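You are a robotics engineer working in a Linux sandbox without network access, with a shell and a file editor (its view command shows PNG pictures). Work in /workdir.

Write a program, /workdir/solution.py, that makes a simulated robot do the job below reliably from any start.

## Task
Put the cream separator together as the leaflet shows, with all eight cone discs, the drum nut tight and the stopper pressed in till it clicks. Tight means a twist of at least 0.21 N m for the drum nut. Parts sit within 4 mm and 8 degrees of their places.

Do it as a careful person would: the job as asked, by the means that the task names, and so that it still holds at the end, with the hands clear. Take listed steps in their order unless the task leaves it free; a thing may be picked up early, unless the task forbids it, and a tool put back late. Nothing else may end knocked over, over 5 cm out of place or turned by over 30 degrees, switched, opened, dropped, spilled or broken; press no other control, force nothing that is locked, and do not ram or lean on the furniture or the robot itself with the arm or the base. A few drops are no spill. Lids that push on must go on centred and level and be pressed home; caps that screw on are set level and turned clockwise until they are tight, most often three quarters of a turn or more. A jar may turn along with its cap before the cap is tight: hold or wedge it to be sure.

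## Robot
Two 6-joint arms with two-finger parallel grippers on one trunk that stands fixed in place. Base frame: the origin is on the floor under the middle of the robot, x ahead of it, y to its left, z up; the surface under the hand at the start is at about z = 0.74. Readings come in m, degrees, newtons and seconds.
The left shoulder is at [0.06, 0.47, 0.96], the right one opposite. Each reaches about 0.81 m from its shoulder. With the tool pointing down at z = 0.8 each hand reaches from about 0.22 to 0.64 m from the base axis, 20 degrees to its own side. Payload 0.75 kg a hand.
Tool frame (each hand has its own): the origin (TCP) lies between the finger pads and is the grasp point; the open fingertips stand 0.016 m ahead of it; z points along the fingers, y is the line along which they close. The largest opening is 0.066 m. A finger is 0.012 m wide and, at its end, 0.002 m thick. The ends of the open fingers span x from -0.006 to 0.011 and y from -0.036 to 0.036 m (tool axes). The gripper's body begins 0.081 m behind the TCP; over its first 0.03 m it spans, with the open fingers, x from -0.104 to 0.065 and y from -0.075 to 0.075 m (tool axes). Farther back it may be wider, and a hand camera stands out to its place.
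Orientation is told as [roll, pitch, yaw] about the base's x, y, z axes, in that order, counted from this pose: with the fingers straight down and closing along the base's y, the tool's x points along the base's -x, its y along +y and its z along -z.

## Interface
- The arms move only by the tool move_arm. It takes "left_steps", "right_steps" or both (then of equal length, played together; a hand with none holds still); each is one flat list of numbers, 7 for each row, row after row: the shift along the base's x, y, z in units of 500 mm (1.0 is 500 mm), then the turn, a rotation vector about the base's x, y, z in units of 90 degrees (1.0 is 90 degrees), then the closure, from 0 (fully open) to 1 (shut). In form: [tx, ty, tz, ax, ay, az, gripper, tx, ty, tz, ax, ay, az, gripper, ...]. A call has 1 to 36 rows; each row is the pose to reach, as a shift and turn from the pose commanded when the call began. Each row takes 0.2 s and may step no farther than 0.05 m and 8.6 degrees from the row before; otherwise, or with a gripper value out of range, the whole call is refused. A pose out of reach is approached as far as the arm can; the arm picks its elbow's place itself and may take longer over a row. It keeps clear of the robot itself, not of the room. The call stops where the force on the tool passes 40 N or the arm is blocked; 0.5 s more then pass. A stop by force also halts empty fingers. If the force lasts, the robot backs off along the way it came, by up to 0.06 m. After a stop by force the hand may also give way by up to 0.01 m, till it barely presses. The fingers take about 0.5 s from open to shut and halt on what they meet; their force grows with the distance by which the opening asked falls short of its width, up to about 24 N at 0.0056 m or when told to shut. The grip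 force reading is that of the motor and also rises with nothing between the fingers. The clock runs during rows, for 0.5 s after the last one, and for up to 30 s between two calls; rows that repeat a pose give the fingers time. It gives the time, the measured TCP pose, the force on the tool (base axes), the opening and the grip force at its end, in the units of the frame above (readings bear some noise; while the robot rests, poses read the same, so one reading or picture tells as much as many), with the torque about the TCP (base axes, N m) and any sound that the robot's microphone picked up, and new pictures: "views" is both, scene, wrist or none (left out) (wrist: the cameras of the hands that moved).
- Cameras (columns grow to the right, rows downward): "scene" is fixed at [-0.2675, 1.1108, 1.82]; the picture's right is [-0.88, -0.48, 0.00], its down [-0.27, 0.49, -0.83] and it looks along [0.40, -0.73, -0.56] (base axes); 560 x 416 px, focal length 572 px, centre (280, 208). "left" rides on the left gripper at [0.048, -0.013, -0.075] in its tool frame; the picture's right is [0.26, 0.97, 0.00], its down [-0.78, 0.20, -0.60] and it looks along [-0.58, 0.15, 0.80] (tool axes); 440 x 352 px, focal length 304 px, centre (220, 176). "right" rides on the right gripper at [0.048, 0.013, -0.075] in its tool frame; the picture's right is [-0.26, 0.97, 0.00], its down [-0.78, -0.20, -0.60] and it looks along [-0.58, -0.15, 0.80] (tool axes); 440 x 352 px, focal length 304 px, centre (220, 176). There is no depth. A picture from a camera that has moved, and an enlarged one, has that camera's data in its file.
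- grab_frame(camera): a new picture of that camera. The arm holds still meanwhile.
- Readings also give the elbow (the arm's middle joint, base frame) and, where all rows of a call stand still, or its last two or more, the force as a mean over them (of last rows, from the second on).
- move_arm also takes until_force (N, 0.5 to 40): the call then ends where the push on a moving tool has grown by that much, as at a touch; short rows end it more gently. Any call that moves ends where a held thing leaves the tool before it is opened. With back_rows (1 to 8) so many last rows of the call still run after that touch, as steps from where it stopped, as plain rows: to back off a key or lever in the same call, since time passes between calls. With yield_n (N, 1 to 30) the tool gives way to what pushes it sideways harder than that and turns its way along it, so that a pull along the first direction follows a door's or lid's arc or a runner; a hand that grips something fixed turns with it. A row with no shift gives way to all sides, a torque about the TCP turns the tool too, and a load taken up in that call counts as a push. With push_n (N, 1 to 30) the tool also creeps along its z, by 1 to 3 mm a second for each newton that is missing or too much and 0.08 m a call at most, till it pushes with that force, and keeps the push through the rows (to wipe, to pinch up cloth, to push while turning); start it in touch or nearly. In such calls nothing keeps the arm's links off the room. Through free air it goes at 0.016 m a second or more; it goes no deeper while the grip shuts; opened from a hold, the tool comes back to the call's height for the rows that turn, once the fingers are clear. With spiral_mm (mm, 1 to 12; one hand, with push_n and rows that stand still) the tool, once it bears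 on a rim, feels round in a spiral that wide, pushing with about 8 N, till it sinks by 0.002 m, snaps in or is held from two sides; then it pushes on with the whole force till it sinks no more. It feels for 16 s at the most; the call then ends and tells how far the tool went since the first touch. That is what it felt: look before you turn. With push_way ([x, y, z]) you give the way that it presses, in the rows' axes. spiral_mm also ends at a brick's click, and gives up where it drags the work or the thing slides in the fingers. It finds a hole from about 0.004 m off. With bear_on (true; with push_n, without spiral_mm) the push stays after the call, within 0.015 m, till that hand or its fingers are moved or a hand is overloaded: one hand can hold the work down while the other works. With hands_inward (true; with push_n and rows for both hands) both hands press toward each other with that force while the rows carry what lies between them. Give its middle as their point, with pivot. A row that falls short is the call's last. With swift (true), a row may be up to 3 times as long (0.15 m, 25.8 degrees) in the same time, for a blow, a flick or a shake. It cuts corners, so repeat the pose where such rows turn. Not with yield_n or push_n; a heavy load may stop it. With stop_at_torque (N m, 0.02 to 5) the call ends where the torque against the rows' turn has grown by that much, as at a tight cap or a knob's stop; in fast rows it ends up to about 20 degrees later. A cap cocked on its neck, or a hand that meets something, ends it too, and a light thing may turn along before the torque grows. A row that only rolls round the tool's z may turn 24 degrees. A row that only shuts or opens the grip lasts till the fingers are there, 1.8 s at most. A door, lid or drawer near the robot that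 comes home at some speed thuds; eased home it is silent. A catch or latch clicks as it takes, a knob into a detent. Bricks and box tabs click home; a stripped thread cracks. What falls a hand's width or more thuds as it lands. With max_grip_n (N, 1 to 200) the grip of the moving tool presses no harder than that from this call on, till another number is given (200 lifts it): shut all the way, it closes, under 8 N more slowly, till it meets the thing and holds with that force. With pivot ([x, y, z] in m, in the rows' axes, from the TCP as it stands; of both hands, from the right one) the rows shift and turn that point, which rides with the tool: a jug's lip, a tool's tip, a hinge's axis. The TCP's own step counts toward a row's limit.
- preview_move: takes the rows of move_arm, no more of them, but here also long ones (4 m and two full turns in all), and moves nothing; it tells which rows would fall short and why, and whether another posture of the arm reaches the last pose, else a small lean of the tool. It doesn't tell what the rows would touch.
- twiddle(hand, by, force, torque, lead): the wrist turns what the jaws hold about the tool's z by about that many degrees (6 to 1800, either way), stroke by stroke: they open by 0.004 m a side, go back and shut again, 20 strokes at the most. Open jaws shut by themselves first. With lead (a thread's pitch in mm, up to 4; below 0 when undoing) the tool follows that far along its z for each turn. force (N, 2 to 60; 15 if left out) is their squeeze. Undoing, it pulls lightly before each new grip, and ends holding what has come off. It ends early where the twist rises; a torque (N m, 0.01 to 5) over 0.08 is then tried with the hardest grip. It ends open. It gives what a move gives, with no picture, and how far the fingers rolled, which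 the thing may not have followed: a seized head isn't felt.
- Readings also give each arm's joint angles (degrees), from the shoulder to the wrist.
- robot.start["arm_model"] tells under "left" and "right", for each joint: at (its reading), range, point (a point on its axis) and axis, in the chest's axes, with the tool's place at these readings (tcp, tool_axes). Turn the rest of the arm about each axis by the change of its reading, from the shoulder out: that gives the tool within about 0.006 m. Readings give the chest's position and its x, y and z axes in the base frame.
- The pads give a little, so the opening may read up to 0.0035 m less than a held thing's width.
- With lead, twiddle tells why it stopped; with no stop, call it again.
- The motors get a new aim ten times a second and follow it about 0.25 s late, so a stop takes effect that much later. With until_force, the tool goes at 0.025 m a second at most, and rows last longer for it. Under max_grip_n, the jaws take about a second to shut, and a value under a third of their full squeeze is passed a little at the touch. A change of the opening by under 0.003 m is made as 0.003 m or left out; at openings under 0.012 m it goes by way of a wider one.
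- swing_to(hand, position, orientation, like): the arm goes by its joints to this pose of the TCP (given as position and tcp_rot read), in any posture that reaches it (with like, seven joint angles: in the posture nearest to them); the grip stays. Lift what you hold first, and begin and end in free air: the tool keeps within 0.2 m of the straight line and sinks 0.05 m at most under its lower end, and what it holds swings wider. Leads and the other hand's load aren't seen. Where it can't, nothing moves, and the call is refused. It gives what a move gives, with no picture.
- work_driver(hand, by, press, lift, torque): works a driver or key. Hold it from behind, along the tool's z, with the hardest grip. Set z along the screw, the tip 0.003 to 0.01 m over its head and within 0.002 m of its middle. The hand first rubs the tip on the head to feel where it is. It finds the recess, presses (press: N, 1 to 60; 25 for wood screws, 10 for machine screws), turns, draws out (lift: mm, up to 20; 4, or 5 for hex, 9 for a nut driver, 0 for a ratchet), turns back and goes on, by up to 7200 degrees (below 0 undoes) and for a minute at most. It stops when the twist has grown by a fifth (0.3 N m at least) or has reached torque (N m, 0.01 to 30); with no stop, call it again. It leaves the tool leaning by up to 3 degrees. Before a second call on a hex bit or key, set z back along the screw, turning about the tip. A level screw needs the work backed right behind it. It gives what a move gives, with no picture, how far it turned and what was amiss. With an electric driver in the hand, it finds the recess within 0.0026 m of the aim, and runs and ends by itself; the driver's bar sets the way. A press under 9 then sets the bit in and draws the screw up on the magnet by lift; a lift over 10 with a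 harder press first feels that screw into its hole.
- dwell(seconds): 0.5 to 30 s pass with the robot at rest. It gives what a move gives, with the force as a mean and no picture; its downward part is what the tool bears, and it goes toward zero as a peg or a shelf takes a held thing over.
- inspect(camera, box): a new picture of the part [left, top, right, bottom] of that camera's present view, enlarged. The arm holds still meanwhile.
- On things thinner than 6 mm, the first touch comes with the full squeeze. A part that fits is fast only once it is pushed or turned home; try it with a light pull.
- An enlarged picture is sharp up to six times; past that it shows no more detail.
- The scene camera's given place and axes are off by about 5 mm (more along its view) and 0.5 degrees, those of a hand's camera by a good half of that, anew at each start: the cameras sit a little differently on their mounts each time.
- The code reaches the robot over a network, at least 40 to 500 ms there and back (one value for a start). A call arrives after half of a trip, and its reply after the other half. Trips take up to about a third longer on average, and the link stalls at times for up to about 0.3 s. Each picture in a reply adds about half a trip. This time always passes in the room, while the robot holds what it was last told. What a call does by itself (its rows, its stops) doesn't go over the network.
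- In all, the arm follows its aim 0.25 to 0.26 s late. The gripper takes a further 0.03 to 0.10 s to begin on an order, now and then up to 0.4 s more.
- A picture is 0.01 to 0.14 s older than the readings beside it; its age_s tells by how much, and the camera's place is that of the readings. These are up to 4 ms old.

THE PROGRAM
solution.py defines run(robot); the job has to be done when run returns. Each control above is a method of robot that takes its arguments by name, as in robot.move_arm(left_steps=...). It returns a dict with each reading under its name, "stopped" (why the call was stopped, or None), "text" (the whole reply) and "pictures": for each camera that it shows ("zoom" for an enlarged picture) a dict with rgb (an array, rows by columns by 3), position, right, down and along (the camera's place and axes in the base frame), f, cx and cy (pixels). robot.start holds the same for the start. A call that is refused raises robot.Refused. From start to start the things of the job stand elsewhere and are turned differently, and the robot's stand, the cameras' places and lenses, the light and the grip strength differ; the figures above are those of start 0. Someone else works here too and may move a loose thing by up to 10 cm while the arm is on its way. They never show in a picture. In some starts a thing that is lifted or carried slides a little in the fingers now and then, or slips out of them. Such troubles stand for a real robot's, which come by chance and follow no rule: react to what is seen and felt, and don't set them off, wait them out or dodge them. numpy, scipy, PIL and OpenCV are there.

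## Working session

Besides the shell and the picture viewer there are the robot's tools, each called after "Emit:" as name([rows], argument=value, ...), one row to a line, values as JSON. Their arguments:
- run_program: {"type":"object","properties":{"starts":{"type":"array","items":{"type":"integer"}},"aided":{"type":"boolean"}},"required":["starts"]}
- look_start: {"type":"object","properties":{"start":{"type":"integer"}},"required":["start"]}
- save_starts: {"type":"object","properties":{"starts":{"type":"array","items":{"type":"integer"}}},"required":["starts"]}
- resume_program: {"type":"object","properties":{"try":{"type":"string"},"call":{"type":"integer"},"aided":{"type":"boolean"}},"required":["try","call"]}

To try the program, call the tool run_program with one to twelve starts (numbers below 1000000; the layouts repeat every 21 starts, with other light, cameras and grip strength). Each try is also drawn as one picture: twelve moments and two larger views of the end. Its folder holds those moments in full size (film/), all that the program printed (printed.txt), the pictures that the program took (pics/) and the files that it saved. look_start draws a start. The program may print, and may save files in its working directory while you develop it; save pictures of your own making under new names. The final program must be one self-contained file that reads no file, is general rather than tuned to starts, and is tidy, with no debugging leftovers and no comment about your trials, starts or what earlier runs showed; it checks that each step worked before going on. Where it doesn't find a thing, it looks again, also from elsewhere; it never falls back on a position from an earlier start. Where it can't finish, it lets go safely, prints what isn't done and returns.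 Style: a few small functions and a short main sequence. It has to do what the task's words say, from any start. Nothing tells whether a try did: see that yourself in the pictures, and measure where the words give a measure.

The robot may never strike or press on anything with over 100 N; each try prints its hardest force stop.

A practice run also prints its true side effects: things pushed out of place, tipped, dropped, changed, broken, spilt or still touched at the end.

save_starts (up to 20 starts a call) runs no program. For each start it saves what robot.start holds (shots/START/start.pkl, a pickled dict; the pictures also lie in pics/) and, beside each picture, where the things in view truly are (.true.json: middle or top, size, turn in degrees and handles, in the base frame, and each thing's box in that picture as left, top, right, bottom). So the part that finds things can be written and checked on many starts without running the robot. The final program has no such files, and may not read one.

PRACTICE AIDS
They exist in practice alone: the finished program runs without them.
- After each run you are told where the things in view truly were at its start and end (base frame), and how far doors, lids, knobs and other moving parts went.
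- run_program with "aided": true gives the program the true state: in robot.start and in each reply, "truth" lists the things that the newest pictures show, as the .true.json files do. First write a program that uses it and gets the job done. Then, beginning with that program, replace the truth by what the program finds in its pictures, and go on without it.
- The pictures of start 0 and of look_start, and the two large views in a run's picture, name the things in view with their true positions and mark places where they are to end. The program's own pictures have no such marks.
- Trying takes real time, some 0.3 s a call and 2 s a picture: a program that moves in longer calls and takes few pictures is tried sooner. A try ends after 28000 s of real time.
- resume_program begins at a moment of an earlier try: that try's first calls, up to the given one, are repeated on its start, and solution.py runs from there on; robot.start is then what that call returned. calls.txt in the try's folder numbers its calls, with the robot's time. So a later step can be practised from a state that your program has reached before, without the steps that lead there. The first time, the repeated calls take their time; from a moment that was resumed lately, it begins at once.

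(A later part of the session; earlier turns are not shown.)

Emit:
resume_program(try="010_start0", call=46, aided=true)

```text
start 0: the program crashed; ended at 449 s after 226 calls; force stops 0; side effects: sep carrier is still touched; picture: runs/016_start0/film.png
truly, at the start (base frame, m): drum base middle [0.257, -0.197, 0.787], turned -101.0 degrees; sealing ring middle [0.329, -0.301, 0.754], turned -83.0 degrees; disc carrier middle [0.436, -0.054, 0.769], turned -20.0 degrees; cone disc middle [0.239, 0.172, 0.771], turned -88.0 degrees; cone disc middle [0.243, 0.086, 0.771], turned -88.0 degrees; cone disc middle [0.246, 0.0, 0.771], turned -88.0 degrees; cone disc middle [0.25, -0.086, 0.771], turned -88.0 degrees; cone disc middle [0.325, 0.175, 0.771], turned -88.0 degrees; cone disc middle [0.329, 0.089, 0.771], turned -88.0 degrees; cone disc middle [0.332, 0.003, 0.771], turned -88.0 degrees; cone disc middle [0.336, -0.083, 0.771], turned -88.0 degrees; necked top disc middle [0.615, -0.008, 0.759], turned -7.0 degrees; drum hood middle [0.486, 0.125, 0.777], turned -179.0 degrees; skim milk spout middle [0.352, -0.483, 0.779], turned 139.0 degrees; cream spout middle [0.707, -0.306, 0.756], turned 31.0 degrees; float chamber middle [0.38, -0.819, 0.76], turned -28.0 degrees
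truly, at the end (base frame, m): drum base middle [0.474, -0.249, 0.898], turned -90.0 degrees; sealing ring middle [0.474, -0.25, 0.86], turned 56.0 degrees; disc carrier middle [0.474, -0.248, 0.907], turned -13.0 degrees; cone disc middle [0.239, 0.172, 0.771], turned -88.0 degrees; cone disc middle [0.243, 0.086, 0.771], turned -88.0 degrees; cone disc middle [0.246, 0.0, 0.771], turned -88.0 degrees; cone disc middle [0.25, -0.086, 0.771], turned -88.0 degrees; cone disc middle [0.325, 0.175, 0.771], turned -88.0 degrees; cone disc middle [0.329, 0.089, 0.771], turned -88.0 degrees; cone disc middle [0.332, 0.003, 0.771], turned -88.0 degrees; cone disc middle [0.336, -0.083, 0.771], turned -88.0 degrees; necked top disc middle [0.615, -0.008, 0.759], turned -7.0 degrees; drum hood middle [0.486, 0.125, 0.777], turned -179.0 degrees; skim milk spout middle [0.352, -0.483, 0.779], turned 139.0 degrees; cream spout middle [0.707, -0.306, 0.756], turned 31.0 degrees; float chamber middle [0.38, -0.819, 0.76], turned -28.0 degrees
Traceback (most recent call last):
  File "solution.py", line 1346, in run
    assemble(bench,STEPS[i])
    ~~~~~~~~^^^^^^^^^^^^^^^^
  File "solution.py", line 1226, in assemble
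    put(bench, thing, hold)
    ~~~^^^^^^^^^^^^^^^^^^^^
  File "solution.py", line 1185, in put
    lower(bench, thing, hold)
    ~~~~~^^^^^^^^^^^^^^^^^^^^
  File "solution.py", line 1158, in lower
    measure_held(bench, thing)
    ~~~~~~~~~~~~^^^^^^^^^^^^^^
  File "solution.py", line 1116, in measure_held
    raise Trouble(f"the {thing.name} does not sit well in the hand")
<run_path>.Trouble: the disc carrier does not sit well in the hand
```

```bash
cd /workdir; cat runs/016*/log.txt | cut -c1-200 | grep -v "^left\|^chest" 
```

```text
[46] CHECKPOINT 0 0s
[46] STEP 0 drum base
[46]  plan drum base [0.257, -0.197, 0.74] right cost 0.2 tilt 0 side 1 az 72 72 to housing [ 0.47 -0.25  0.74] 0.5s
[47]   grip 66.0 -> 66.0 0.0 moved [-2.27  0.41 -0.83]
[49]   go right [ 54.   7. 119.   0.  53. -18.] err [-0.37 -3.84 -2.03] 2.9s
[50]   look right sup 0.74 size 917 sur 2 ch [ 0.06  0.33  0.17 -0.34  0.4   0.15] drum base rel [-216.89   53.64   -0.12] lean [-0.1   0.01] | carr:0.49/476/1 peg:0.47/63/0 disc:0.46/104/2 peg:0.49/5
[50]      truth [0.257, -0.197, 0.787] [0.74, 0.835] yaw -101.0 tilt 0 est [0.2573, -0.1966, 0.7874]
[51]   straight to z 115.4 err [-0.36 -0.35  0.47] F [2.7, 0.4, 3.2] gap 30.0 
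[51]   settle [-0.42 -0.36  0.48] -> [-0.42 -0.36  0.48] rot [-0.04  0.14 -0.26] calls 0 F [2.7, 0.4, 3.2]
[52]   straight to z 78.4 err [-0.28 -0.69  0.72] F [1.3, 1.6, 4.3] gap 30.0 
[52]   settle [-0.27 -0.63  0.7 ] -> [-0.27 -0.63  0.7 ] rot [ 0.21 -0.11 -0.22] calls 0 F [1.3, 1.6, 4.3]
[53]   look right sup 0.74 size 835 sur 1 ch [ 0.21  0.06  0.06 -0.26  0.24 -0.28] drum base rel [-216.64   53.76   -0.1 ] lean [-0.06  0.06] | disc:0.40/187/1
[53]      truth [0.257, -0.197, 0.787] [0.74, 0.835] yaw -101.0 tilt 0 est [0.2575, -0.1964, 0.7874]
[55]   settle [-0.75 -0.77 -0.83] -> [-0.58 -0.53  0.29] rot [-0.06  0.05 -0.03] calls 2 F [-4.5, -5.1, 0.5]
[56]   grip 0.0 -> 13.1 23.7 moved [0.89 1.01 0.1 ]
[58]   look right sup 0.77 size 564 sur 0 ch [ 0.67  1.02  0.1   0.14 -0.22 -0.02] drum base rel [-217.19   54.     19.73] lean [-0.    0.16] | 
[58]      truth [0.256, -0.197, 0.807] [0.759, 0.855] yaw -101.0 tilt 0 est [0.257, -0.1961, 0.8072]
[59]   go right [ 28.  23.  76.   0.  81. -44.] err [-0.36  2.97 -4.43] 2.1s
[60]   look right sup 0.62 size 560 sur 0 ch [ 0.07 -0.02  0.13  0.15 -0.2  -0.02] drum base rel [ -3.32   5.47 140.6 ] lean [ 1.1  -1.16] | hous:0.48/268/0 disc:0.23/64/1
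[60]      truth [0.471, -0.245, 0.928] [0.879, 0.977] yaw -102.0 tilt 2 est [0.4718, -0.2457, 0.9281]
[61]   straight to z 206.6 err [-0.47  1.84 -0.64] F [2.4, 0.9, 3.1] gap 13.1 foot 127.3
[62]   settle [-1.05  2.84 -0.66] -> [ 0.75 -0.24 -0.92] rot [-0.06 -0.08  0.03] calls 1 F [1.3, 0.7, 2.6]
[63]   straight to z 194.6 err [0.34 0.07 2.07] F [3.9, 2.4, 7.5] gap 13.1 foot 118.0
[64]   twist az 56 got 56 foot 116.9 F [3.4, 2.6, 12.4] M [-0.13, 0.21, 0.22]
[65]   twist az 40 got 41 foot 116.5 F [-7.2, -3.4, 6.3] M [-0.03, -0.1, 0.22]
[66]   twist az 24 got 24 foot 116.1 F [-7.6, -3.1, 6.2] M [-0.01, -0.13, 0.29]
[67]   twist az 8 got 9 foot 116.8 F [-1.7, -0.9, 9.2] M [0.0, 0.06, 0.23]
[68]   twist az -8 got -8 foot 117.2 F [-0.1, -0.1, 9.0] M [-0.01, 0.1, 0.13]
[69]   twist az -24 got -24 foot 116.9 F [3.3, 1.7, 1.1] M [0.0, -0.12, 0.11]
[70]   twist az 72 got 72 foot 122.3 F [7.3, 3.6, -1.2] M [0.1, -0.07, -0.15]
[71]   straight to z 204.9 err [-0.26  2.   -3.07] F [14.0, 7.4, -1.4] gap 13.0 foot 123.3
[72]   look right sup 0.61 size 552 sur 3 ch [-0.24  0.15  2.66  0.78 -0.45  0.  ] drum base rel [ -0.5    2.35 125.94] lean [-0.13 -0.69] | hous:0.58/364/3
[72]      truth [0.473, -0.248, 0.913] [0.865, 0.962] yaw -57.0 tilt 1 est [0.4732, -0.2488, 0.9134]
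[77]   settle [-0.55  2.12 -0.37] -> [1.   1.56 0.21] rot [ 0.79 -0.48  0.16] calls 5 F [11.0, 6.0, -2.2]
[78]   straight to z 190.4 err [3.76 1.95 9.38] F [1.6, 0.1, 9.7] gap 13.0 foot 123.6
[79]   straight to z 203.7 err [ 0.95  2.81 -3.14] F [-10.5, -5.3, -3.3] gap 13.0 foot 124.5
[80]   look right sup 0.56 size 556 sur 3 ch [-0.98 -1.97  0.24 -0.54  0.   -0.05] drum base rel [  1.11   1.14 124.54] lean [0.08 0.44] | hous:0.55/332/1
[80]      truth [0.475, -0.247, 0.912] [0.861, 0.963] yaw -59.0 tilt 4 est [0.4749, -0.249, 0.912]
[83]   settle [ 0.01  0.92 -3.09] -> [-0.42  0.37 -0.63] rot [-0.09  0.18  0.07] calls 3 F [3.7, 1.7, -6.6]
[84]   straight to z 191.6 err [0.62 1.33 3.54] F [3.1, 1.7, 6.6] gap 13.0 foot 119.2
[85]   twist az 56 got 56 foot 116.9 F [1.5, 2.3, 7.7] M [0.12, 0.06, 0.01]
[86]   twist az 40 got 40 foot 111.0 F [3.9, 2.8, 5.6] M [0.02, 0.05, 0.24]
[87]   twist az 48 got 48 foot 110.6 F [3.8, 3.5, 9.0] M [0.16, 0.0, -0.21]
[88]   grip 23.0 -> 23.0 0.1 moved [ 0.1  -1.2  -3.99]
[90]   grip 66.0 -> 65.6 0.1 moved [ 1.5  -0.7   0.51]
[91]   look right sup 0.67 size 841 sur 1 ch [ 0.26 -0.3   1.26 -0.1   0.05 -0.02] drum base rel [  0.28  -0.11 111.08] lean [0.04 0.08] | hous:0.67/562/1
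[91]      truth [0.473, -0.25, 0.897] [0.85, 0.945] yaw -89.0 tilt 0 est [0.4741, -0.2505, 0.8986]
[91] CHECKPOINT 1 31s
[91] STEP 1 sealing ring
[91]  plan sealing ring [0.33, -0.301, 0.752] right cost 3.4 tilt 40 side 1 az 336 108 to drum base [ 0.47 -0.25  0.85] 1.0s
[92]   grip 66.0 -> 65.6 0.1 moved [ 0.5  -1.    0.61]
[93]   go right [ 57.  22. 132. -68.  43. 140.] err [-0.84 -2.84  3.55] 1.7s
[94]   look right sup 0.63 size 432 sur 2 ch [-0.25 -0.12 -0.62  0.26  0.18 -0.07] sealing ring rel [-144.25  -50.46   11.44] lean [ 0.12 -0.14] | hous:0.53/427/3
[94]      truth [0.329, -0.301, 0.754] [0.752, 0.756] yaw -83.0 tilt 0 est [0.3296, -0.3008, 0.7534]
[95]   straight to z 35.4 err [-0.81  1.27 -0.31] F [0.7, 2.8, 4.0] gap 20.0 
[96]   settle [-0.8   1.25 -0.31] -> [ 0.64  0.07 -0.85] rot [0.01 0.26 0.13] calls 1 F [0.9, 3.5, 2.7]
[97]   straight to z 24.9 err [1.46 1.57 0.81] F [-1.8, -4.6, 5.4] gap 20.0 
[100]   settle [1.42 1.69 0.77] -> [1.03 0.14 0.45] rot [-0.12 -0.43 -0.32] calls 3 F [-2.3, -2.5, 4.8]
[101]   look right sup 0.54 size 280 sur 1 ch [ 0.34 -0.72  0.08  0.06 -0.16 -0.06] sealing ring rel [-143.96  -51.16   11.5 ] lean [ 0.09 -0.15] | 
[101]      truth [0.329, -0.301, 0.754] [0.752, 0.756] yaw -83.0 tilt 0 est [0.3299, -0.3015, 0.7535]
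[102]   settle [0.81 0.84 0.44] -> [-0.26 -0.    0.01] rot [-0.16 -0.23 -0.73] calls 1 F [-2.4, -5.6, 2.9]
[103]   grip 0.0 -> 4.0 23.8 moved [-0.01  0.91  0.2 ]
[105]   look right sup 0.52 size 200 sur 0 ch [ 0.14 -0.63  0.65 -0.65 -0.41 -0.  ] sealing ring rel [-143.17  -50.44   24.95] lean [-0.54  0.28] | hous:0.34/108/1
[105]      truth [0.329, -0.298, 0.768] [0.765, 0.77] yaw -84.0 tilt 1 est [0.3307, -0.3008, 0.7669]
[107]   go right [  11.   17.   91.   40.   80. -108.] err [-0.39  0.39  0.38] 6.5s
[108]   look right sup 0.41 size 192 sur 5 ch [-0.92  2.4  -0.97 -1.41 -3.06  0.15] sealing ring rel [ -1.39   3.68 227.38] lean [-2.63  0.32] | base:0.53/210/2 carr:0.47/365/0 peg:0.36/57/0 disc:0.46
[108]      truth [0.471, -0.252, 0.971] [0.965, 0.977] yaw 50.0 tilt 4 est [0.4724, -0.2468, 0.9694]
[109]   straight to z 225.4 err [-0.91 -0.51  1.21] F [-10.0, -1.9, -0.6] gap 3.7 foot 211.2
[110]   settle [-0.96 -0.49  1.16] -> [-0.3   0.12  0.01] rot [ 0.23  0.33 -0.06] calls 1 F [-10.8, -1.2, 0.1]
[111]   straight to z 213.4 err [0.66 0.07 1.18] F [1.4, -0.7, 3.2] gap 3.7 foot 199.2
[111]   settle [ 0.68 -0.02  0.  ] -> [ 0.68 -0.02  0.  ] rot [ 0.07  0.21 -0.22] calls 0 F [1.4, -0.7, 3.2]
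[112]   straight to z 202.5 err [ 0.54 -0.45  0.36] F [1.4, -0.6, 4.2] gap 3.7 foot 187.5
[112]   settle [ 0.56 -0.52  0.  ] -> [ 0.56 -0.52  0.  ] rot [ 0.09  0.14 -0.18] calls 0 F [1.4, -0.6, 4.2]
[113]   straight to z 190.8 err [ 0.02 -0.47 -0.08] F [-0.3, -0.1, 2.9] gap 3.7 foot 175.3
[113]   settle [-0.04 -0.47  0.  ] -> [-0.04 -0.47  0.  ] rot [ 0.05  0.29 -0.04] calls 0 F [-0.3, -0.1, 2.9]
[114]   straight to z 178.6 err [-0.9  -0.58  0.61] F [2.1, 0.6, 2.6] gap 3.7 foot 163.8
[119]   settle [-0.96 -0.56  0.  ] -> [-0.6  -0.23 -1.35] rot [ 0.19  0.18 -0.16] calls 5 F [2.7, 1.0, 2.0]
[120]   straight to z 167.1 err [-1.12 -0.5   0.96] F [1.7, 0.9, 3.4] gap 3.7 foot 152.7
[122]   settle [-1.14 -0.56  0.  ] -> [ 0.3   0.48 -0.24] rot [ 0.37 -0.08 -0.63] calls 2 F [1.3, 0.3, 2.9]
[123]   straight to z 156.0 err [-0.94 -0.92  0.29] F [1.5, 0.4, 3.9] gap 3.7 foot 141.0
[126]   settle [-0.96 -0.85  0.  ] -> [ 0.38  0.15 -2.17] rot [ 0.17 -0.06 -0.35] calls 3 F [0.6, -0.2, 2.6]
[127]   straight to z 146.8 err [-1.56 -0.32  1.15] F [1.3, 0.1, 3.6] gap 3.7 foot 132.7
[128]   grip 13.7 -> 13.7 0.1 moved [-0.2 -0.2 -0.2]
[130]   grip 66.0 -> 65.9 0.1 moved [ 0.  -0.1  0.7]
[131]   look right sup 0.00 size 0 sur 0 ch [0. 0. 0. 0. 0. 0.] sealing ring rel [  0.42  -0.15 118.  ] lean [0. 0.] | base:0.51/228/1 peg:0.43/54/0 peg:0.35/62/0 peg:0.47/43/0 peg:0.45/42/0
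[131]      truth [0.47, -0.256, 0.867] [0.856, 0.878] yaw 50.0 tilt 12 est [0.4743, -0.2506, 0.86]
[131] CHECKPOINT 2 66s
[131] STEP 2 disc carrier
[131]  plan disc carrier [0.438, -0.054, 0.74] right cost 0.9 tilt 10 side 1 az 24 24 to drum base [ 0.47 -0.25  0.85] 0.6s
[132]   grip 66.0 -> 65.9 0.0 moved [0.2 0.2 0.5]
[133]   go right [49. 44. 67. -4. 61. 27.] err [-2.35 -4.1  -3.42] 1.7s
[134]   look right sup 0.44 size 581 sur 3 ch [-0.88 -0.36  0.92 -0.19  0.28 -0.02] disc carrier rel [-36.65 196.13   0.65] lean [ 0.13 -0.04] | 
[134]      truth [0.436, -0.054, 0.769] [0.74, 0.798] yaw -20.0 tilt 0 est [0.4373, -0.0544, 0.7696]
[135]   straight to z 79.7 err [-1.17  1.21 -0.2 ] F [0.5, 1.9, 3.7] gap 35.9 
[139]   settle [-1.19  1.2  -0.2 ] -> [-0.19 -0.09  1.63] rot [-0.34  0.46  0.14] calls 4 F [-9.1, -10.8, 1.3]
[140]   straight to z 48.7 err [ 0.38 -0.77  2.22] F [1.6, 1.7, 3.4] gap 35.9 
[141]   settle [ 0.38 -0.83  2.23] -> [ 0.72 -0.44  0.22] rot [ 0.09 -0.21 -0.01] calls 1 F [1.4, 1.9, 3.9]
[142]   look right sup 0.46 size 600 sur 2 ch [-0.59 -0.17  0.44 -0.16  0.3  -0.06] disc carrier rel [-37.2  196.05   0.91] lean [ 0.17 -0.02] | 
[142]      truth [0.436, -0.054, 0.769] [0.74, 0.798] yaw -20.0 tilt 0 est [0.4368, -0.0544, 0.7699]
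[142]   settle [ 0.89 -0.56 -0.45] -> [ 0.89 -0.56 -0.45] rot [ 0.02 -0.11 -0.01] calls 0 F [1.3, 2.0, 3.6]
[143]   grip 0.0 -> 20.6 23.9 moved [-0.3 -0.2 -0.2]
[145]   look right sup 0.58 size 356 sur 0 ch [ 0.36 -0.86 -0.07  0.06 -0.5  -0.04] disc carrier rel [-37.16 194.61  19.83] lean [-0.18  0.13] | 
[145]      truth [0.436, -0.055, 0.788] [0.759, 0.817] yaw -19.0 tilt 0 est [0.4367, -0.0558, 0.7888]
[146]   go right [28. 15. 79. -0. 76.  4.] err [2.38 5.26 5.14] 3.1s
[147]   look right sup 0.48 size 356 sur 0 ch [ 0.06 -0.   -0.17 -0.03  0.03  0.  ] disc carrier rel [  3.26   6.15 233.21] lean [-0.11 -0.82] | hous:0.56/64/0
[147]      truth [0.476, -0.245, 1.001] [0.972, 1.031] yaw -19.0 tilt 1 est [0.4771, -0.2447, 1.0022]
[148]   straight to z 257.2 err [-0.97  0.72  1.56] F [12.5, 7.4, 1.8] gap 20.6 foot 211.2
[149]   settle [-0.82  1.07  1.55] -> [ 0.26 -0.45  1.54] rot [ 0.14 -0.52 -0.11] calls 1 F [9.6, 5.1, 1.6]
[150]   straight to z 245.2 err [-0.58  0.42  4.14] F [0.9, 1.9, 4.0] gap 20.6 foot 201.8
[151]   settle [-0.37  0.81  0.  ] -> [ 0.23 -0.32 -1.3 ] rot [ 0.19 -0.38  0.02] calls 1 F [3.1, 1.1, 3.1]
[152]   straight to z 237.4 err [-0.59 -0.98  3.91] F [3.0, 1.2, 3.6] gap 20.6 foot 193.6
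[152]   settle [-0.13 -0.76  0.  ] -> [-0.13 -0.76  0.  ] rot [ 0.27 -0.56  0.13] calls 0 F [3.0, 1.2, 3.6]
[153]   straight to z 229.3 err [-0.3  -0.88  4.32] F [-0.2, 0.2, 3.5] gap 20.6 foot 185.9
[153]   settle [ 0.15 -0.64  0.  ] -> [ 0.15 -0.64  0.  ] rot [ 0.27 -0.56 -0.26] calls 0 F [-0.2, 0.2, 3.5]
[154]   straight to z 221.5 err [-0.91 -0.68  5.32] F [1.7, 1.6, 4.9] gap 20.6 foot 179.2
[154]   settle [-0.49 -0.38  0.  ] -> [-0.49 -0.38  0.  ] rot [ 0.36 -0.51 -0.04] calls 0 F [1.7, 1.6, 4.9]
[155]   straight to z 214.8 err [-0.83 -0.48  4.62] F [1.3, 1.2, 3.4] gap 20.6 foot 171.8
[155]   settle [-0.48 -0.23  0.  ] -> [-0.48 -0.23  0.  ] rot [ 0.32 -0.42  0.27] calls 0 F [1.3, 1.2, 3.4]
[156]   straight to z 207.4 err [-1.34 -0.68  5.42] F [1.6, 1.5, 3.8] gap 20.6 foot 165.2
[161]   settle [-0.69 -0.26  0.  ] -> [-0.29 -0.18  2.04] rot [-0.06  0.18  0.45] calls 5 F [-10.9, -4.9, -3.2]
[162]   straight to z 200.8 err [-0.88 -0.2   2.7 ] F [3.3, 2.3, 3.3] gap 20.6 foot 155.8
[162]   settle [-0.49  0.18  0.  ] -> [-0.49  0.18  0.  ] rot [ 0.45 -0.46  0.01] calls 0 F [3.3, 2.3, 3.3]
[163]   straight to z 191.5 err [-1.69 -0.59  3.32] F [-1.7, 0.0, 1.8] gap 20.6 foot 147.1
[168]   settle [-1.31 -0.2   0.  ] -> [-0.3  -0.28  2.13] rot [ 0.03  0.01 -0.13] calls 5 F [-11.0, -5.2, -2.2]
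[169]   straight to z 182.7 err [-1.81 -1.1   4.41] F [4.2, 1.9, 3.2] gap 20.5 foot 139.5
[174]   settle [-1.56 -0.86  0.  ] -> [ 0.39 -0.47  2.81] rot [-0.07 -0.25 -0.05] calls 5 F [-2.9, -1.6, 0.1]
[175]   straight to z 175.1 err [-2.64 -0.41  5.09] F [1.5, 1.5, 3.8] gap 20.5 foot 132.6
[178]   settle [-2.38  0.02  0.  ] -> [-0.58 -0.46  1.42] rot [ 0.07 -0.07 -0.11] calls 3 F [-10.3, -5.7, -1.5]
[179]   straight to z 168.2 err [-1.85 -0.81  6.01] F [4.4, 2.1, 5.7] gap 20.5 foot 126.6
[184]   settle [-1.46 -0.47  0.  ] -> [-1.52 -0.44  2.41] rot [ 0.11 -0.16  0.1 ] calls 5 F [-4.1, -2.2, -0.1]
[185]   straight to z 162.2 err [-0.47 -0.1  10.81] F [4.3, 1.7, 8.8] gap 20.3 foot 125.3
[186]   straight to z 176.9 err [-3.56 -1.53 -1.63] F [-7.6, -4.3, -2.5] gap 20.3 foot 127.7
[187]   look right sup 0.60 size 312 sur 1 ch [ 0.67  0.51  0.92  0.58 -0.92 -0.02] disc carrier rel [ -2.36  -1.36 131.78] lean [-0.64 -0.5 ] | hous:0.75/288/0 base:0.37/375/9 ring:0.46/136/10
[187]      truth [0.47, -0.252, 0.899] [0.869, 0.929] yaw -15.0 tilt 1 est [0.4713, -0.2521, 0.9008]
[192]   settle [-2.74 -1.14  2.47] -> [1.01 0.29 3.05] rot [ 0.86 -1.47 -0.61] calls 5 F [-4.1, -3.1, 2.3]
[193]   straight to z 164.0 err [0.5  0.95 8.52] F [-11.8, -6.2, -0.6] gap 20.3 foot 125.8
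[194]   straight to z 176.4 err [0.8  1.42 3.36] F [-12.4, -4.8, -2.3] gap 20.3 foot 133.1
[195]   look right sup 0.65 size 292 sur 0 ch [-0.26 -0.11  0.03 -0.12  0.37  0.01] disc carrier rel [  2.18   1.21 133.94] lean [ 0.2 -0.4] | hous:0.74/272/1 base:0.54/340/9 ring:0.75/112/1
[195]      truth [0.475, -0.249, 0.902] [0.872, 0.931] yaw -15.0 tilt 1 est [0.4761, -0.2495, 0.9029]
[200]   settle [0.73 1.06 4.18] -> [0.26 0.14 3.71] rot [ 0.1   0.39 -0.37] calls 5 F [-5.9, -1.1, 0.2]
[201]   straight to z 164.4 err [0.19 0.49 7.6 ] F [1.2, -0.1, 3.7] gap 20.3 foot 125.3
[202]   straight to z 176.0 err [ 1.95 -0.3   6.05] F [0.2, -0.9, -6.3] gap 20.3 foot 135.4
[203]   look right sup 0.65 size 304 sur 0 ch [-0.13 -0.11 -0.16 -0.18  0.36  0.02] disc carrier rel [  1.94   1.04 135.73] lean [-0.05 -0.19] | hous:0.80/276/1 base:0.60/356/1 ring:0.81/96/0
[203]      truth [0.475, -0.249, 0.904] [0.874, 0.933] yaw -15.0 tilt 1 est [0.4757, -0.2496, 0.9047]
[208]   settle [ 2.35 -0.02  6.39] -> [2.11 0.29 3.16] rot [ 0.53 -0.77 -0.08] calls 5 F [-1.0, -1.6, 1.1]
[209]   straight to z 164.2 err [ 2.29 -0.12 10.4 ] F [-2.8, -2.1, 5.6] gap 20.2 foot 127.7
[210]   straight to z 178.5 err [2.26 2.44 2.47] F [-9.9, -3.0, -3.0] gap 20.2 foot 134.1
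[211]   look right sup 0.53 size 296 sur 1 ch [-0.93 -0.73 -0.26 -0.69  0.3  -0.01] disc carrier rel [  2.72   0.88 134.22] lean [-0.59  0.2 ] | hous:0.78/268/0 base:0.53/328/1 ring:0.87/88/1
[211]      truth [0.476, -0.249, 0.902] [0.873, 0.932] yaw -14.0 tilt 1 est [0.4762, -0.2496, 0.9032]
[216]   settle [2.11 1.93 2.54] -> [ 0.7  -0.05  2.8 ] rot [-0.57  0.01 -0.34] calls 5 F [-10.0, -5.1, -1.8]
[217]   straight to z 166.8 err [0.89 2.05 6.48] F [1.7, 2.8, 3.1] gap 20.2 foot 126.1
[218]   straight to z 177.2 err [ 0.34 -0.55  2.87] F [-10.7, -5.5, -2.5] gap 20.2 foot 133.0
[219]   look right sup 0.56 size 300 sur 0 ch [-0.07 -0.07  0.03 -0.34  0.63  0.08] disc carrier rel [  2.2    1.29 134.76] lean [0.47 0.29] | hous:0.79/268/0 base:0.54/336/5 ring:0.83/88/0
[219]      truth [0.475, -0.249, 0.903] [0.873, 0.933] yaw -14.0 tilt 1 est [0.4762, -0.2492, 0.9038]
[224]   settle [ 0.75 -0.29  4.66] -> [1.15 0.26 0.05] rot [ 0.11  0.54 -0.05] calls 5 F [1.5, 0.3, 2.6]
[225]   straight to z 165.2 err [1.51 0.03 4.73] F [5.7, 2.1, 5.0] gap 20.2 foot 122.8
[229]   settle [1.83 0.57 0.  ] -> [ 0.64 -0.15  0.23] rot [ 0.12 -0.43 -0.11] calls 4 F [-1.3, -1.3, -0.6]
[230]   straight to z 159.1 err [ 1.13  0.26 10.25] F [-0.3, -1.3, 11.7] gap 20.2 foot 122.2
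[231]   straight to z 173.3 err [2.92 1.38 5.86] F [-0.8, -2.6, -6.4] gap 20.2 foot 132.0
[232]   look right sup 0.51 size 308 sur 0 ch [-0.79 -0.39 -0.04 -0.17  0.7  -0.01] disc carrier rel [  2.     1.42 132.3 ] lean [-0.31 -0.39] | hous:0.78/268/0 base:0.59/328/4 ring:0.71/96/1
[232]      truth [0.475, -0.249, 0.901] [0.871, 0.93] yaw -13.0 tilt 1 est [0.4756, -0.2494, 0.9013]
[237]   settle [3.19 1.36 6.1 ] -> [1.17 0.59 5.34] rot [0.06 0.2  0.21] calls 5 F [-5.9, -4.1, 0.8]
[238]   straight to z 161.4 err [1.95 0.54 8.84] F [2.7, 1.5, 3.7] gap 20.2 foot 123.0
[239]   straight to z 174.2 err [-0.23  1.63  1.87] F [-10.0, -4.0, -3.0] gap 20.2 foot 128.8
[240]   look right sup 0.52 size 304 sur 0 ch [-0.07 -0.06  0.08 -0.18 -0.09  0.02] disc carrier rel [  2.57   1.13 131.  ] lean [-0.43 -0.12] | hous:0.77/260/0 base:0.55/328/1 ring:0.76/96/0
[240]      truth [0.476, -0.249, 0.899] [0.87, 0.929] yaw -13.0 tilt 1 est [0.4761, -0.2495, 0.9]
[245]   settle [0.46 1.77 4.02] -> [0.64 0.72 4.23] rot [-0.1  -0.42 -0.32] calls 5 F [-4.3, 0.0, 0.3]
[246]   straight to z 162.1 err [-0.16  1.43 10.24] F [-0.5, 1.5, 5.3] gap 20.2 foot 125.2
[247]   straight to z 176.3 err [ 1.82 -1.44  1.06] F [-6.9, -3.9, -2.3] gap 20.2 foot 130.2
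[248]   look right sup 0.51 size 324 sur 0 ch [-0.18 -0.03 -0.01 -0.13  0.28  0.02] disc carrier rel [  1.66   0.94 130.34] lean [0.13 0.12] | hous:0.74/268/0 base:0.62/332/7 ring:0.80/112/1
[248]      truth [0.475, -0.249, 0.899] [0.869, 0.929] yaw -13.0 tilt 1 est [0.4755, -0.2496, 0.8993]
[253]   settle [ 1.69 -1.48  1.17] -> [ 0.78 -0.25  1.98] rot [-0.03  0.4   0.55] calls 5 F [0.1, -0.8, 2.0]
[254]   straight to z 164.3 err [ 1.67 -1.32  7.28] F [2.1, -0.5, 3.1] gap 20.2 foot 124.4
[255]   straight to z 175.6 err [-0.8   0.09  2.94] F [6.3, 5.1, -3.7] gap 20.2 foot 131.3
[256]   look right sup 0.52 size 316 sur 0 ch [-0.1  -0.    0.01  0.14  0.14 -0.02] disc carrier rel [ -1.11  -1.29 131.75] lean [-0.   -0.48] | hous:0.77/276/0 base:0.41/379/9 ring:0.62/124/0
[256]      truth [0.472, -0.251, 0.9] [0.87, 0.93] yaw -13.0 tilt 1 est [0.4727, -0.2522, 0.9007]
[261]   settle [-0.56  0.34  3.33] -> [0.71 0.04 3.02] rot [ 0.42 -0.36 -0.32] calls 5 F [-1.6, -0.8, 1.8]
[262]   straight to z 163.6 err [1.17 0.84 8.84] F [1.6, 1.9, 4.0] gap 20.2 foot 125.2
[263]   straight to z 176.3 err [-0.77 -1.45  3.79] F [-11.5, -7.0, -1.4] gap 20.2 foot 133.0
[264]   look right sup 0.52 size 300 sur 0 ch [ 0.01  0.01 -0.11 -0.16  0.01  0.01] disc carrier rel [  2.62   0.54 133.83] lean [-0.42  0.09] | hous:0.73/264/0 base:0.56/328/5 ring:0.77/84/1
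[264]      truth [0.476, -0.25, 0.902] [0.872, 0.932] yaw -13.0 tilt 1 est [0.4762, -0.25, 0.9028]
[269]   settle [-0.2  -0.64  4.64] -> [0.53 0.87 4.95] rot [-0.22 -0.59 -0.12] calls 5 F [-10.0, -4.3, 0.6]
[270]   straight to z 164.4 err [-0.09  0.88 10.46] F [-0.2, 0.4, 5.6] gap 20.2 foot 127.6
[271]   straight to z 178.8 err [2.65 0.27 7.06] F [2.4, 0.6, -5.5] gap 20.2 foot 138.6
[272]   look right sup 0.39 size 316 sur 0 ch [-0.5  -0.23  0.26 -0.22  0.51  0.01] disc carrier rel [  1.52   2.   139.04] lean [-0.67 -0.79] | hous:0.77/276/1 base:0.64/320/3 ring:0.76/72/1
[272]      truth [0.474, -0.248, 0.907] [0.877, 0.937] yaw -13.0 tilt 2 est [0.4749, -0.249, 0.908]
[272] TROUBLE the disc carrier does not sit well in the hand
```

```bash
cd /workdir; ls; ls src dev runs; wc -l src/*.py dev/*.py; cat src/a_head.py src/b_kin.py src/c_arm.py
```

```text
__pycache__
dev
pics
runs
shots
solution.py
src
start0
dev:
a1.py
a2.py
a3.py
a4.py
a5.py
a6.py
a7.py
a8.py
a9.py
b1.py
b2.py
c1.py
c2.py
c3.py
c4.py
c5.py
c6.py
c7.py
c8.py
cams0.pkl
d1.py
d2.py
d3.py
d4.py
e1.py
e2.py
e3.py
e4.py
e5.py
e6.py
explib.py
geo.py
m.png
m2.png
m3.png
mk.sh
mont.py
off.py
poses1.pkl
r1.py
r2.py
r3.py
r4.py
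sf.py
shape.py
shape2.py
th1.npy
wrap.py

runs:
002_start1
003_start1
004_start1
005_start1
006_start1
007_start0
007_start10
007_start13
007_start2
008_start1
009_start0
010_start0
011_start0
012_start0
013_start0
014_start0
015_start0
016_start0

src:
a_head.py
b_kin.py
c_arm.py
d_parts.py
e_vision.py
f_plan.py
g_bench.py
h_work.py
    71 src/a_head.py
    44 src/b_kin.py
   185 src/c_arm.py
   182 src/d_parts.py
   198 src/e_vision.py
   125 src/f_plan.py
   185 src/g_bench.py
   247 src/h_work.py
    20 dev/a1.py
    53 dev/a2.py
    20 dev/a3.py
    11 dev/a4.py
    19 dev/a5.py
    14 dev/a6.py
    15 dev/a7.py
    25 dev/a8.py
    65 dev/a9.py
    12 dev/b1.py
    13 dev/b2.py
    43 dev/c1.py
     9 dev/c2.py
    39 dev/c3.py
    18 dev/c4.py
    11 dev/c5.py
    18 dev/c6.py
    23 dev/c7.py
    13 dev/c8.py
    11 dev/d1.py
    13 dev/d2.py
     5 dev/d3.py
     9 dev/d4.py
    26 dev/e1.py
    40 dev/e2.py
    25 dev/e3.py
    23 dev/e4.py
    25 dev/e5.py
    51 dev/e6.py
    67 dev/explib.py
   100 dev/geo.py
    12 dev/mont.py
    22 dev/off.py
     9 dev/r1.py
    16 dev/r2.py
    24 dev/r3.py
    12 dev/r4.py
    41 dev/sf.py
    89 dev/shape.py
    14 dev/shape2.py
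    98 dev/wrap.py
  2410 total
"""Puts the cream separator together.

The hand cameras find every part by fitting its outline to the pictures. The same fits calibrate the soft arms.
Each part is then picked, measured in the hand, set in its place and checked there.
"""
import dataclasses
import functools
import itertools
from dataclasses import dataclass

import cv2
import numpy as np
from scipy.spatial import ConvexHull

MM, DEG = 1e-3, np.pi / 180
TABLE = 0.74
X, Y, Z = np.eye(3)


class Trouble(Exception):
    """A step did not work."""


# ---------------------------------------------------------------- geometry

def turn(vector):
    return cv2.Rodrigues(np.asarray(vector, float))[0]


def turn_between(start, end):
    return cv2.Rodrigues(end[:3, :3] @ start[:3, :3].T)[0].ravel()


def frame(position=(0, 0, 0), rotation=np.eye(3)):
    pose = np.eye(4)
    pose[:3, :3], pose[:3, 3] = rotation, position
    return pose


def nudged(pose, shift, spin=(0, 0, 0)):
    return frame(pose[:3, 3] + shift, turn(spin) @ pose[:3, :3])


def apply(pose, points):
    return points @ pose[:3, :3].T + pose[:3, 3]


def inverse(pose):
    return frame(-pose[:3, :3].T @ pose[:3, 3], pose[:3, :3].T)


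def unit(vectors):
    return vectors / (np.linalg.norm(vectors, axis=-1, keepdims=True) + 1e-12)


def wrap(angle, period=2 * np.pi):
    return (angle + period / 2) % period - period / 2


def heading(angle):
    return np.array([np.cos(angle), np.sin(angle), 0.0])


def bearing(vector):
    return np.arctan2(vector[1], vector[0])


def pointing(yaw, tilt=0.0, roll=0.0):
    """Tool axes with the fingers down, leant by tilt towards the direction yaw and by roll to its left."""
    return turn(yaw * Z) @ turn(-tilt * Y) @ turn(roll * X) @ np.diag([-1.0, 1, -1])


# ---------------------------------------------------------------- kinematics

LINKS = np.array([[0, 0, 0], [0.06, 0, 0.3], [0, 0, 0.3], [0, 0, 0], [0, 0, 0], [0, 0, 0.1997]])
AXES = np.array([Z, Y, Y, Z, Y, Z])
LOWEST = np.array([-120, -95, 33, -85, 20, -168]) * DEG
HIGHEST = np.array([120, 63, 170, 85, 119, 168]) * DEG


def chain(joints, shoulder):
    """Each joint's axis and place, and the tool's pose."""
    place, rotation, axes, places = shoulder, np.eye(3), [], []
    for angle, axis, link in zip(joints, AXES, LINKS):
        axes.append(rotation @ axis)
        places.append(place)
        rotation = rotation @ turn(angle * axis)
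        place = place + rotation @ link
    return np.array(axes), np.array(places), frame(place, rotation)


def solve(pose, shoulder):
    """Joint angles for a tool pose, elbow up. Beyond the reach the elbow comes out straight."""
    upper, fore, crook = np.linalg.norm(LINKS[1]), LINKS[2, 2], np.arctan2(LINKS[1, 0], LINKS[1, 2])
    wrist = pose[:3, 3] - pose[:3, 2] * LINKS[5, 2] - shoulder
    elbow = np.arccos(np.clip((wrist @ wrist - upper ** 2 - fore ** 2) / (2 * upper * fore), -1, 1))
    lean = np.arctan2(np.hypot(*wrist[:2]), wrist[2]) - np.arctan2(fore * np.sin(elbow), upper + fore * np.cos(elbow))
    hand = (turn(bearing(wrist) * Z) @ turn((lean + elbow) * Y)).T @ pose[:3, :3]
    return np.array([bearing(wrist), lean - crook, elbow + crook, np.arctan2(hand[1, 2], hand[0, 2]),
                     np.arccos(np.clip(hand[2, 2], -1, 1)), np.arctan2(hand[2, 1], -hand[2, 0])])


def within_limits(joints):
    return bool(np.all((joints > LOWEST) & (joints < HIGHEST)))


def gravity_torques(axes, places, tool):
    masses = ((0.8, places[1] + 0.7 * (places[2] - places[1]), 2), (0.7, places[2] + 0.6 * (places[3] - places[2]), 3),
              (0.9, places[3] + 0.08 * tool[:3, 2], 6))
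    torques = np.zeros(6)
    for mass, centre, borne_by in masses:
        lever = centre - places
        torques[:borne_by] += (9.81 * mass * (axes[:, 1] * lever[:, 0] - axes[:, 0] * lever[:, 1]))[:borne_by]
    return torques


# ---------------------------------------------------------------- estimation

class Filter:
    """One Gaussian over the errors of both arms and the poses of all things."""

    def __init__(self):
        self.mean, self.cov = np.zeros(0), np.zeros((0, 0))

    def add(self, spread):
        slots = np.arange(len(self.mean), len(self.mean) + len(spread))
        self.mean, self.cov = np.pad(self.mean, (0, len(spread))), np.pad(self.cov, (0, len(spread)))
        self.forget(slots, spread)
        return slots

    def forget(self, slots, spread, keep=0.0):
        self.mean[slots] *= keep
        self.cov[slots] *= keep
        self.cov[:, slots] *= keep
        self.cov[slots, slots] += (1 - keep ** 2) * np.square(spread)

    def update(self, jacobian, prior, change, posterior):
        gain = np.linalg.solve(prior, jacobian @ self.cov).T
        self.mean += gain @ change
        self.cov -= gain @ (prior - posterior) @ gain.T
        self.cov = (self.cov + self.cov.T) / 2


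# ---------------------------------------------------------------- arms

FULL_GAP, REACH = 0.066, 0.595
FRICTION = np.array([0.17, 0.2, 0.5, 0.17, 0.1, 0.37]) * DEG
STICTION = 0.3 * DEG
DRIFT = np.array([0.06, 0.06, 0.08, 0.15, 0.15, 0.15]) * DEG


class Arm:
    """One arm: its calibration, and moves that allow for the friction in its joints."""

    def __init__(self, robot, name, belief):
        self.robot, self.name, self.belief = robot, name, belief
        self.side = 1 if name == "right" else -1
        self.shoulder = np.array([0.06, -0.47 * self.side, 0.96])
        self.zero = belief.add(np.array([1, 1, 1, 2, 2, 4]) * DEG)
        self.sag = belief.add(np.array([0, 0.05, 0.1, 0.3, 0.3, 0]) * DEG)
        self.drift = belief.add(DRIFT)
        self.foot = belief.add(np.full(3, 1.5 * MM))
        self.mount = belief.add([3 * MM] * 3 + [0.3 * DEG] * 3)
        self.visited = np.zeros(6)
        self.read(robot.start)
        self.lens = inverse(chain(self.joints, self.shoulder)[2]) @ camera_pose(robot.start["pictures"][name])
        self.lead, self.closure, self.load = np.zeros(6), 0.0, None

    def read(self, reply):
        roll, pitch, yaw = np.radians(reply[self.name + "_tcp_rot"])
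        self.joints = solve(frame(reply[self.name + "_position"], pointing(yaw, -pitch, roll)), self.shoulder)
        self.gap, self.reply = reply[self.name + "_finger_gap"], reply
        self.visit(self.joints)

    def visit(self, joints):
        """The part of the joints' error that depends on posture fades with the way from where it was seen."""
        self.belief.forget(self.drift, DRIFT, keep=np.exp(-np.abs(joints - self.visited).sum() / 1.5))
        self.visited = joints

    def error(self, joints):
        mean = self.belief.mean
        return mean[self.zero] + mean[self.drift] + mean[self.sag] * gravity_torques(*chain(joints, self.shoulder))

    def tool(self, joints=None):
        """The tool's true pose at these joint readings."""
        joints = self.joints if joints is None else joints
        return chain(joints + self.error(joints), self.shoulder + self.belief.mean[self.foot])[2]

    def camera_in_tool(self):
        mount = self.belief.mean[self.mount]
        return nudged(self.lens, mount[:3], mount[3:])

    def joints_for(self, pose):
        joints = solve(pose, self.shoulder + self.belief.mean[self.foot])
        return joints - self.error(joints - self.belief.mean[self.zero])

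    def jacobian(self, point, slots, joints=None):
        """How a frame that rides with the tool at this point moves with the state; slots hold its own error."""
        joints = self.joints if joints is None else joints
        axes, places, tool = chain(joints + self.error(joints), self.shoulder + self.belief.mean[self.foot])
        by_joint = np.hstack([np.cross(axes, point - places), axes]).T
        result = np.zeros((6, len(self.belief.mean)))
        result[:, self.zero] = result[:, self.drift] = by_joint
        result[:, self.sag] = by_joint * gravity_torques(*chain(joints, self.shoulder))
        result[:3, self.foot] = np.eye(3)
        result[:, slots] = np.kron(np.eye(2), tool[:3, :3])
        return result

    def friction(self, joints):
        band = FRICTION.copy()
        band[1] += 0.07 * DEG * abs(gravity_torques(*chain(joints, self.shoulder))[1])
        return band

    def play(self, path, touching=False, **options):
        """Runs through joint readings, aiming ahead of each by the friction. In touch, the aim may stay far ahead."""
        for first in range(0, len(path), 36):
            origin, furthest, band = chain(self.joints + self.lead, self.shoulder)[2], self.joints, self.friction(path[-1])
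            lead, travel, rows = np.clip(self.lead, -band - STICTION, band + STICTION), np.zeros(6), []
            for goal in path[first:first + 36]:
                step = goal - furthest
                moving = (step * lead > 0) | (np.abs(step) > 0.3 * band)
                ahead = 0.8 * band if touching else np.maximum(np.sign(step) * lead, 0.8 * band)
                lead = np.where(moving, np.sign(step) * ahead, lead)
                travel = np.where(moving, np.where(step * travel > 0, travel, 0) + step, travel)
                furthest = np.where(moving, goal, furthest)
                aim = chain(goal + lead, self.shoulder)[2]
                rows += [*(aim[:3, 3] - origin[:3, 3]) / 0.5, *turn_between(origin, aim) / (90 * DEG), self.closure]
            self.read(self.robot.move_arm(**{self.name + "_steps": [float(value) for value in rows]}, **options))
            slid = (np.abs(travel) > 3 * band + STICTION) & (not touching)
            self.lead = np.where(slid, np.sign(travel) * band, goal + lead - self.joints)
            if self.reply["stopped"]:
                self.lead = np.zeros(6)
                if "stop_at_torque" not in options:
                    raise Trouble(f"the {self.name} arm {self.reply['stopped']}")
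                return

    def straight(self, pose, step=10 * MM, **options):
        """Moves the tool along a straight line."""
        start = self.tool()
        shift, spin = pose[:3, 3] - start[:3, 3], turn_between(start, pose)
        parts = easing(max(np.linalg.norm(shift) / step, np.linalg.norm(spin) / (5 * DEG)))
        self.play([self.joints_for(nudged(start, part * shift, part * spin)) for part in parts], **options)

    def rise(self, level):
        """Lifts the tool to a level, drawing it in towards the end where the reach asks for it."""
        start = self.tool()[2, 3]
        parts = easing(max(level - start, 0) / (12 * MM))
        self.play([self.raised(self.joints, start + part * (level - start)) for part in parts])

    def raised(self, joints, level):
        pose = self.tool(joints)
        pose[2, 3] = max(pose[2, 3], level)
        wrist = pose[:3, 3] - pose[:3, 2] * LINKS[5, 2] - self.shoulder
        pose[:2, 3] -= wrist[:2] * max(0, 1 - np.sqrt(max(REACH ** 2 - wrist[2] ** 2, 0.04)) / np.hypot(*wrist[:2]))
        return self.joints_for(pose)

    def settle(self, pose, point=(0, 0, 0), across=0.7 * MM, upward=1.5 * MM, tries=5):
        """Brings a point of the tool's frame to where the pose has it, moving only the joints that pay."""
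        scale = 1 / np.array([across, across, upward, 1.2 * DEG, 1.2 * DEG, 2.5 * DEG])
        for _ in range(tries):
            tool, band = self.tool(), self.friction(self.joints)
            here = apply(tool, np.array(point))
            error = scale * np.concatenate([apply(pose, np.array(point)) - here, turn_between(tool, pose)])
            slopes = scale[:, None] * self.jacobian(here, self.mount)[:, self.zero]
            if error @ error < 1.5:
                return
            best, least = None, error @ error
            for chosen in itertools.product((0, 1), repeat=6):
                step = np.linalg.lstsq(slopes * chosen, error, rcond=None)[0] * chosen
                slack = np.clip(band - np.sign(step) * self.lead, 0, None)
                scatter = np.linalg.norm(slopes, axis=0) * (0.04 * DEG + 0.15 * slack) * chosen
                cost = np.sum((error - slopes @ step) ** 2) + scatter @ scatter
                if cost < least:
                    best, least = step, cost
            if best is None:
                return
            self.play([self.joints + best])

    def grip(self, gap, **options):
        self.closure = float(np.clip(1 - gap / FULL_GAP, 0, 1))
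        self.play([self.joints] * 2, **options)

    def sweep(self, start, goal, step=28 * MM):
        """Rows that ease from one set of joint readings to another."""
        probes = [chain(start + (goal - start) * part, self.shoulder)[2] for part in np.linspace(0, 1, 7)]
        rows = max(max(np.linalg.norm(a[:3, 3] - b[:3, 3]) / step, np.linalg.norm(turn_between(a, b)) / (6 * DEG))
                   for a, b in zip(probes, probes[1:]))
        return [start + (goal - start) * part for part in easing(6 * rows)]


def easing(rows):
    """Parts of a way, no longer than one in so many, with a gentle start and end."""
    speeds = np.concatenate([[0.5], np.ones(int(rows)), [0.5, 0.15]])
    return np.cumsum(speeds) / speeds.sum()


def camera_pose(picture):
    left, _, right = np.linalg.svd(np.column_stack([picture["right"], picture["down"], picture["along"]]))
    return frame(picture["position"], left @ right)
```

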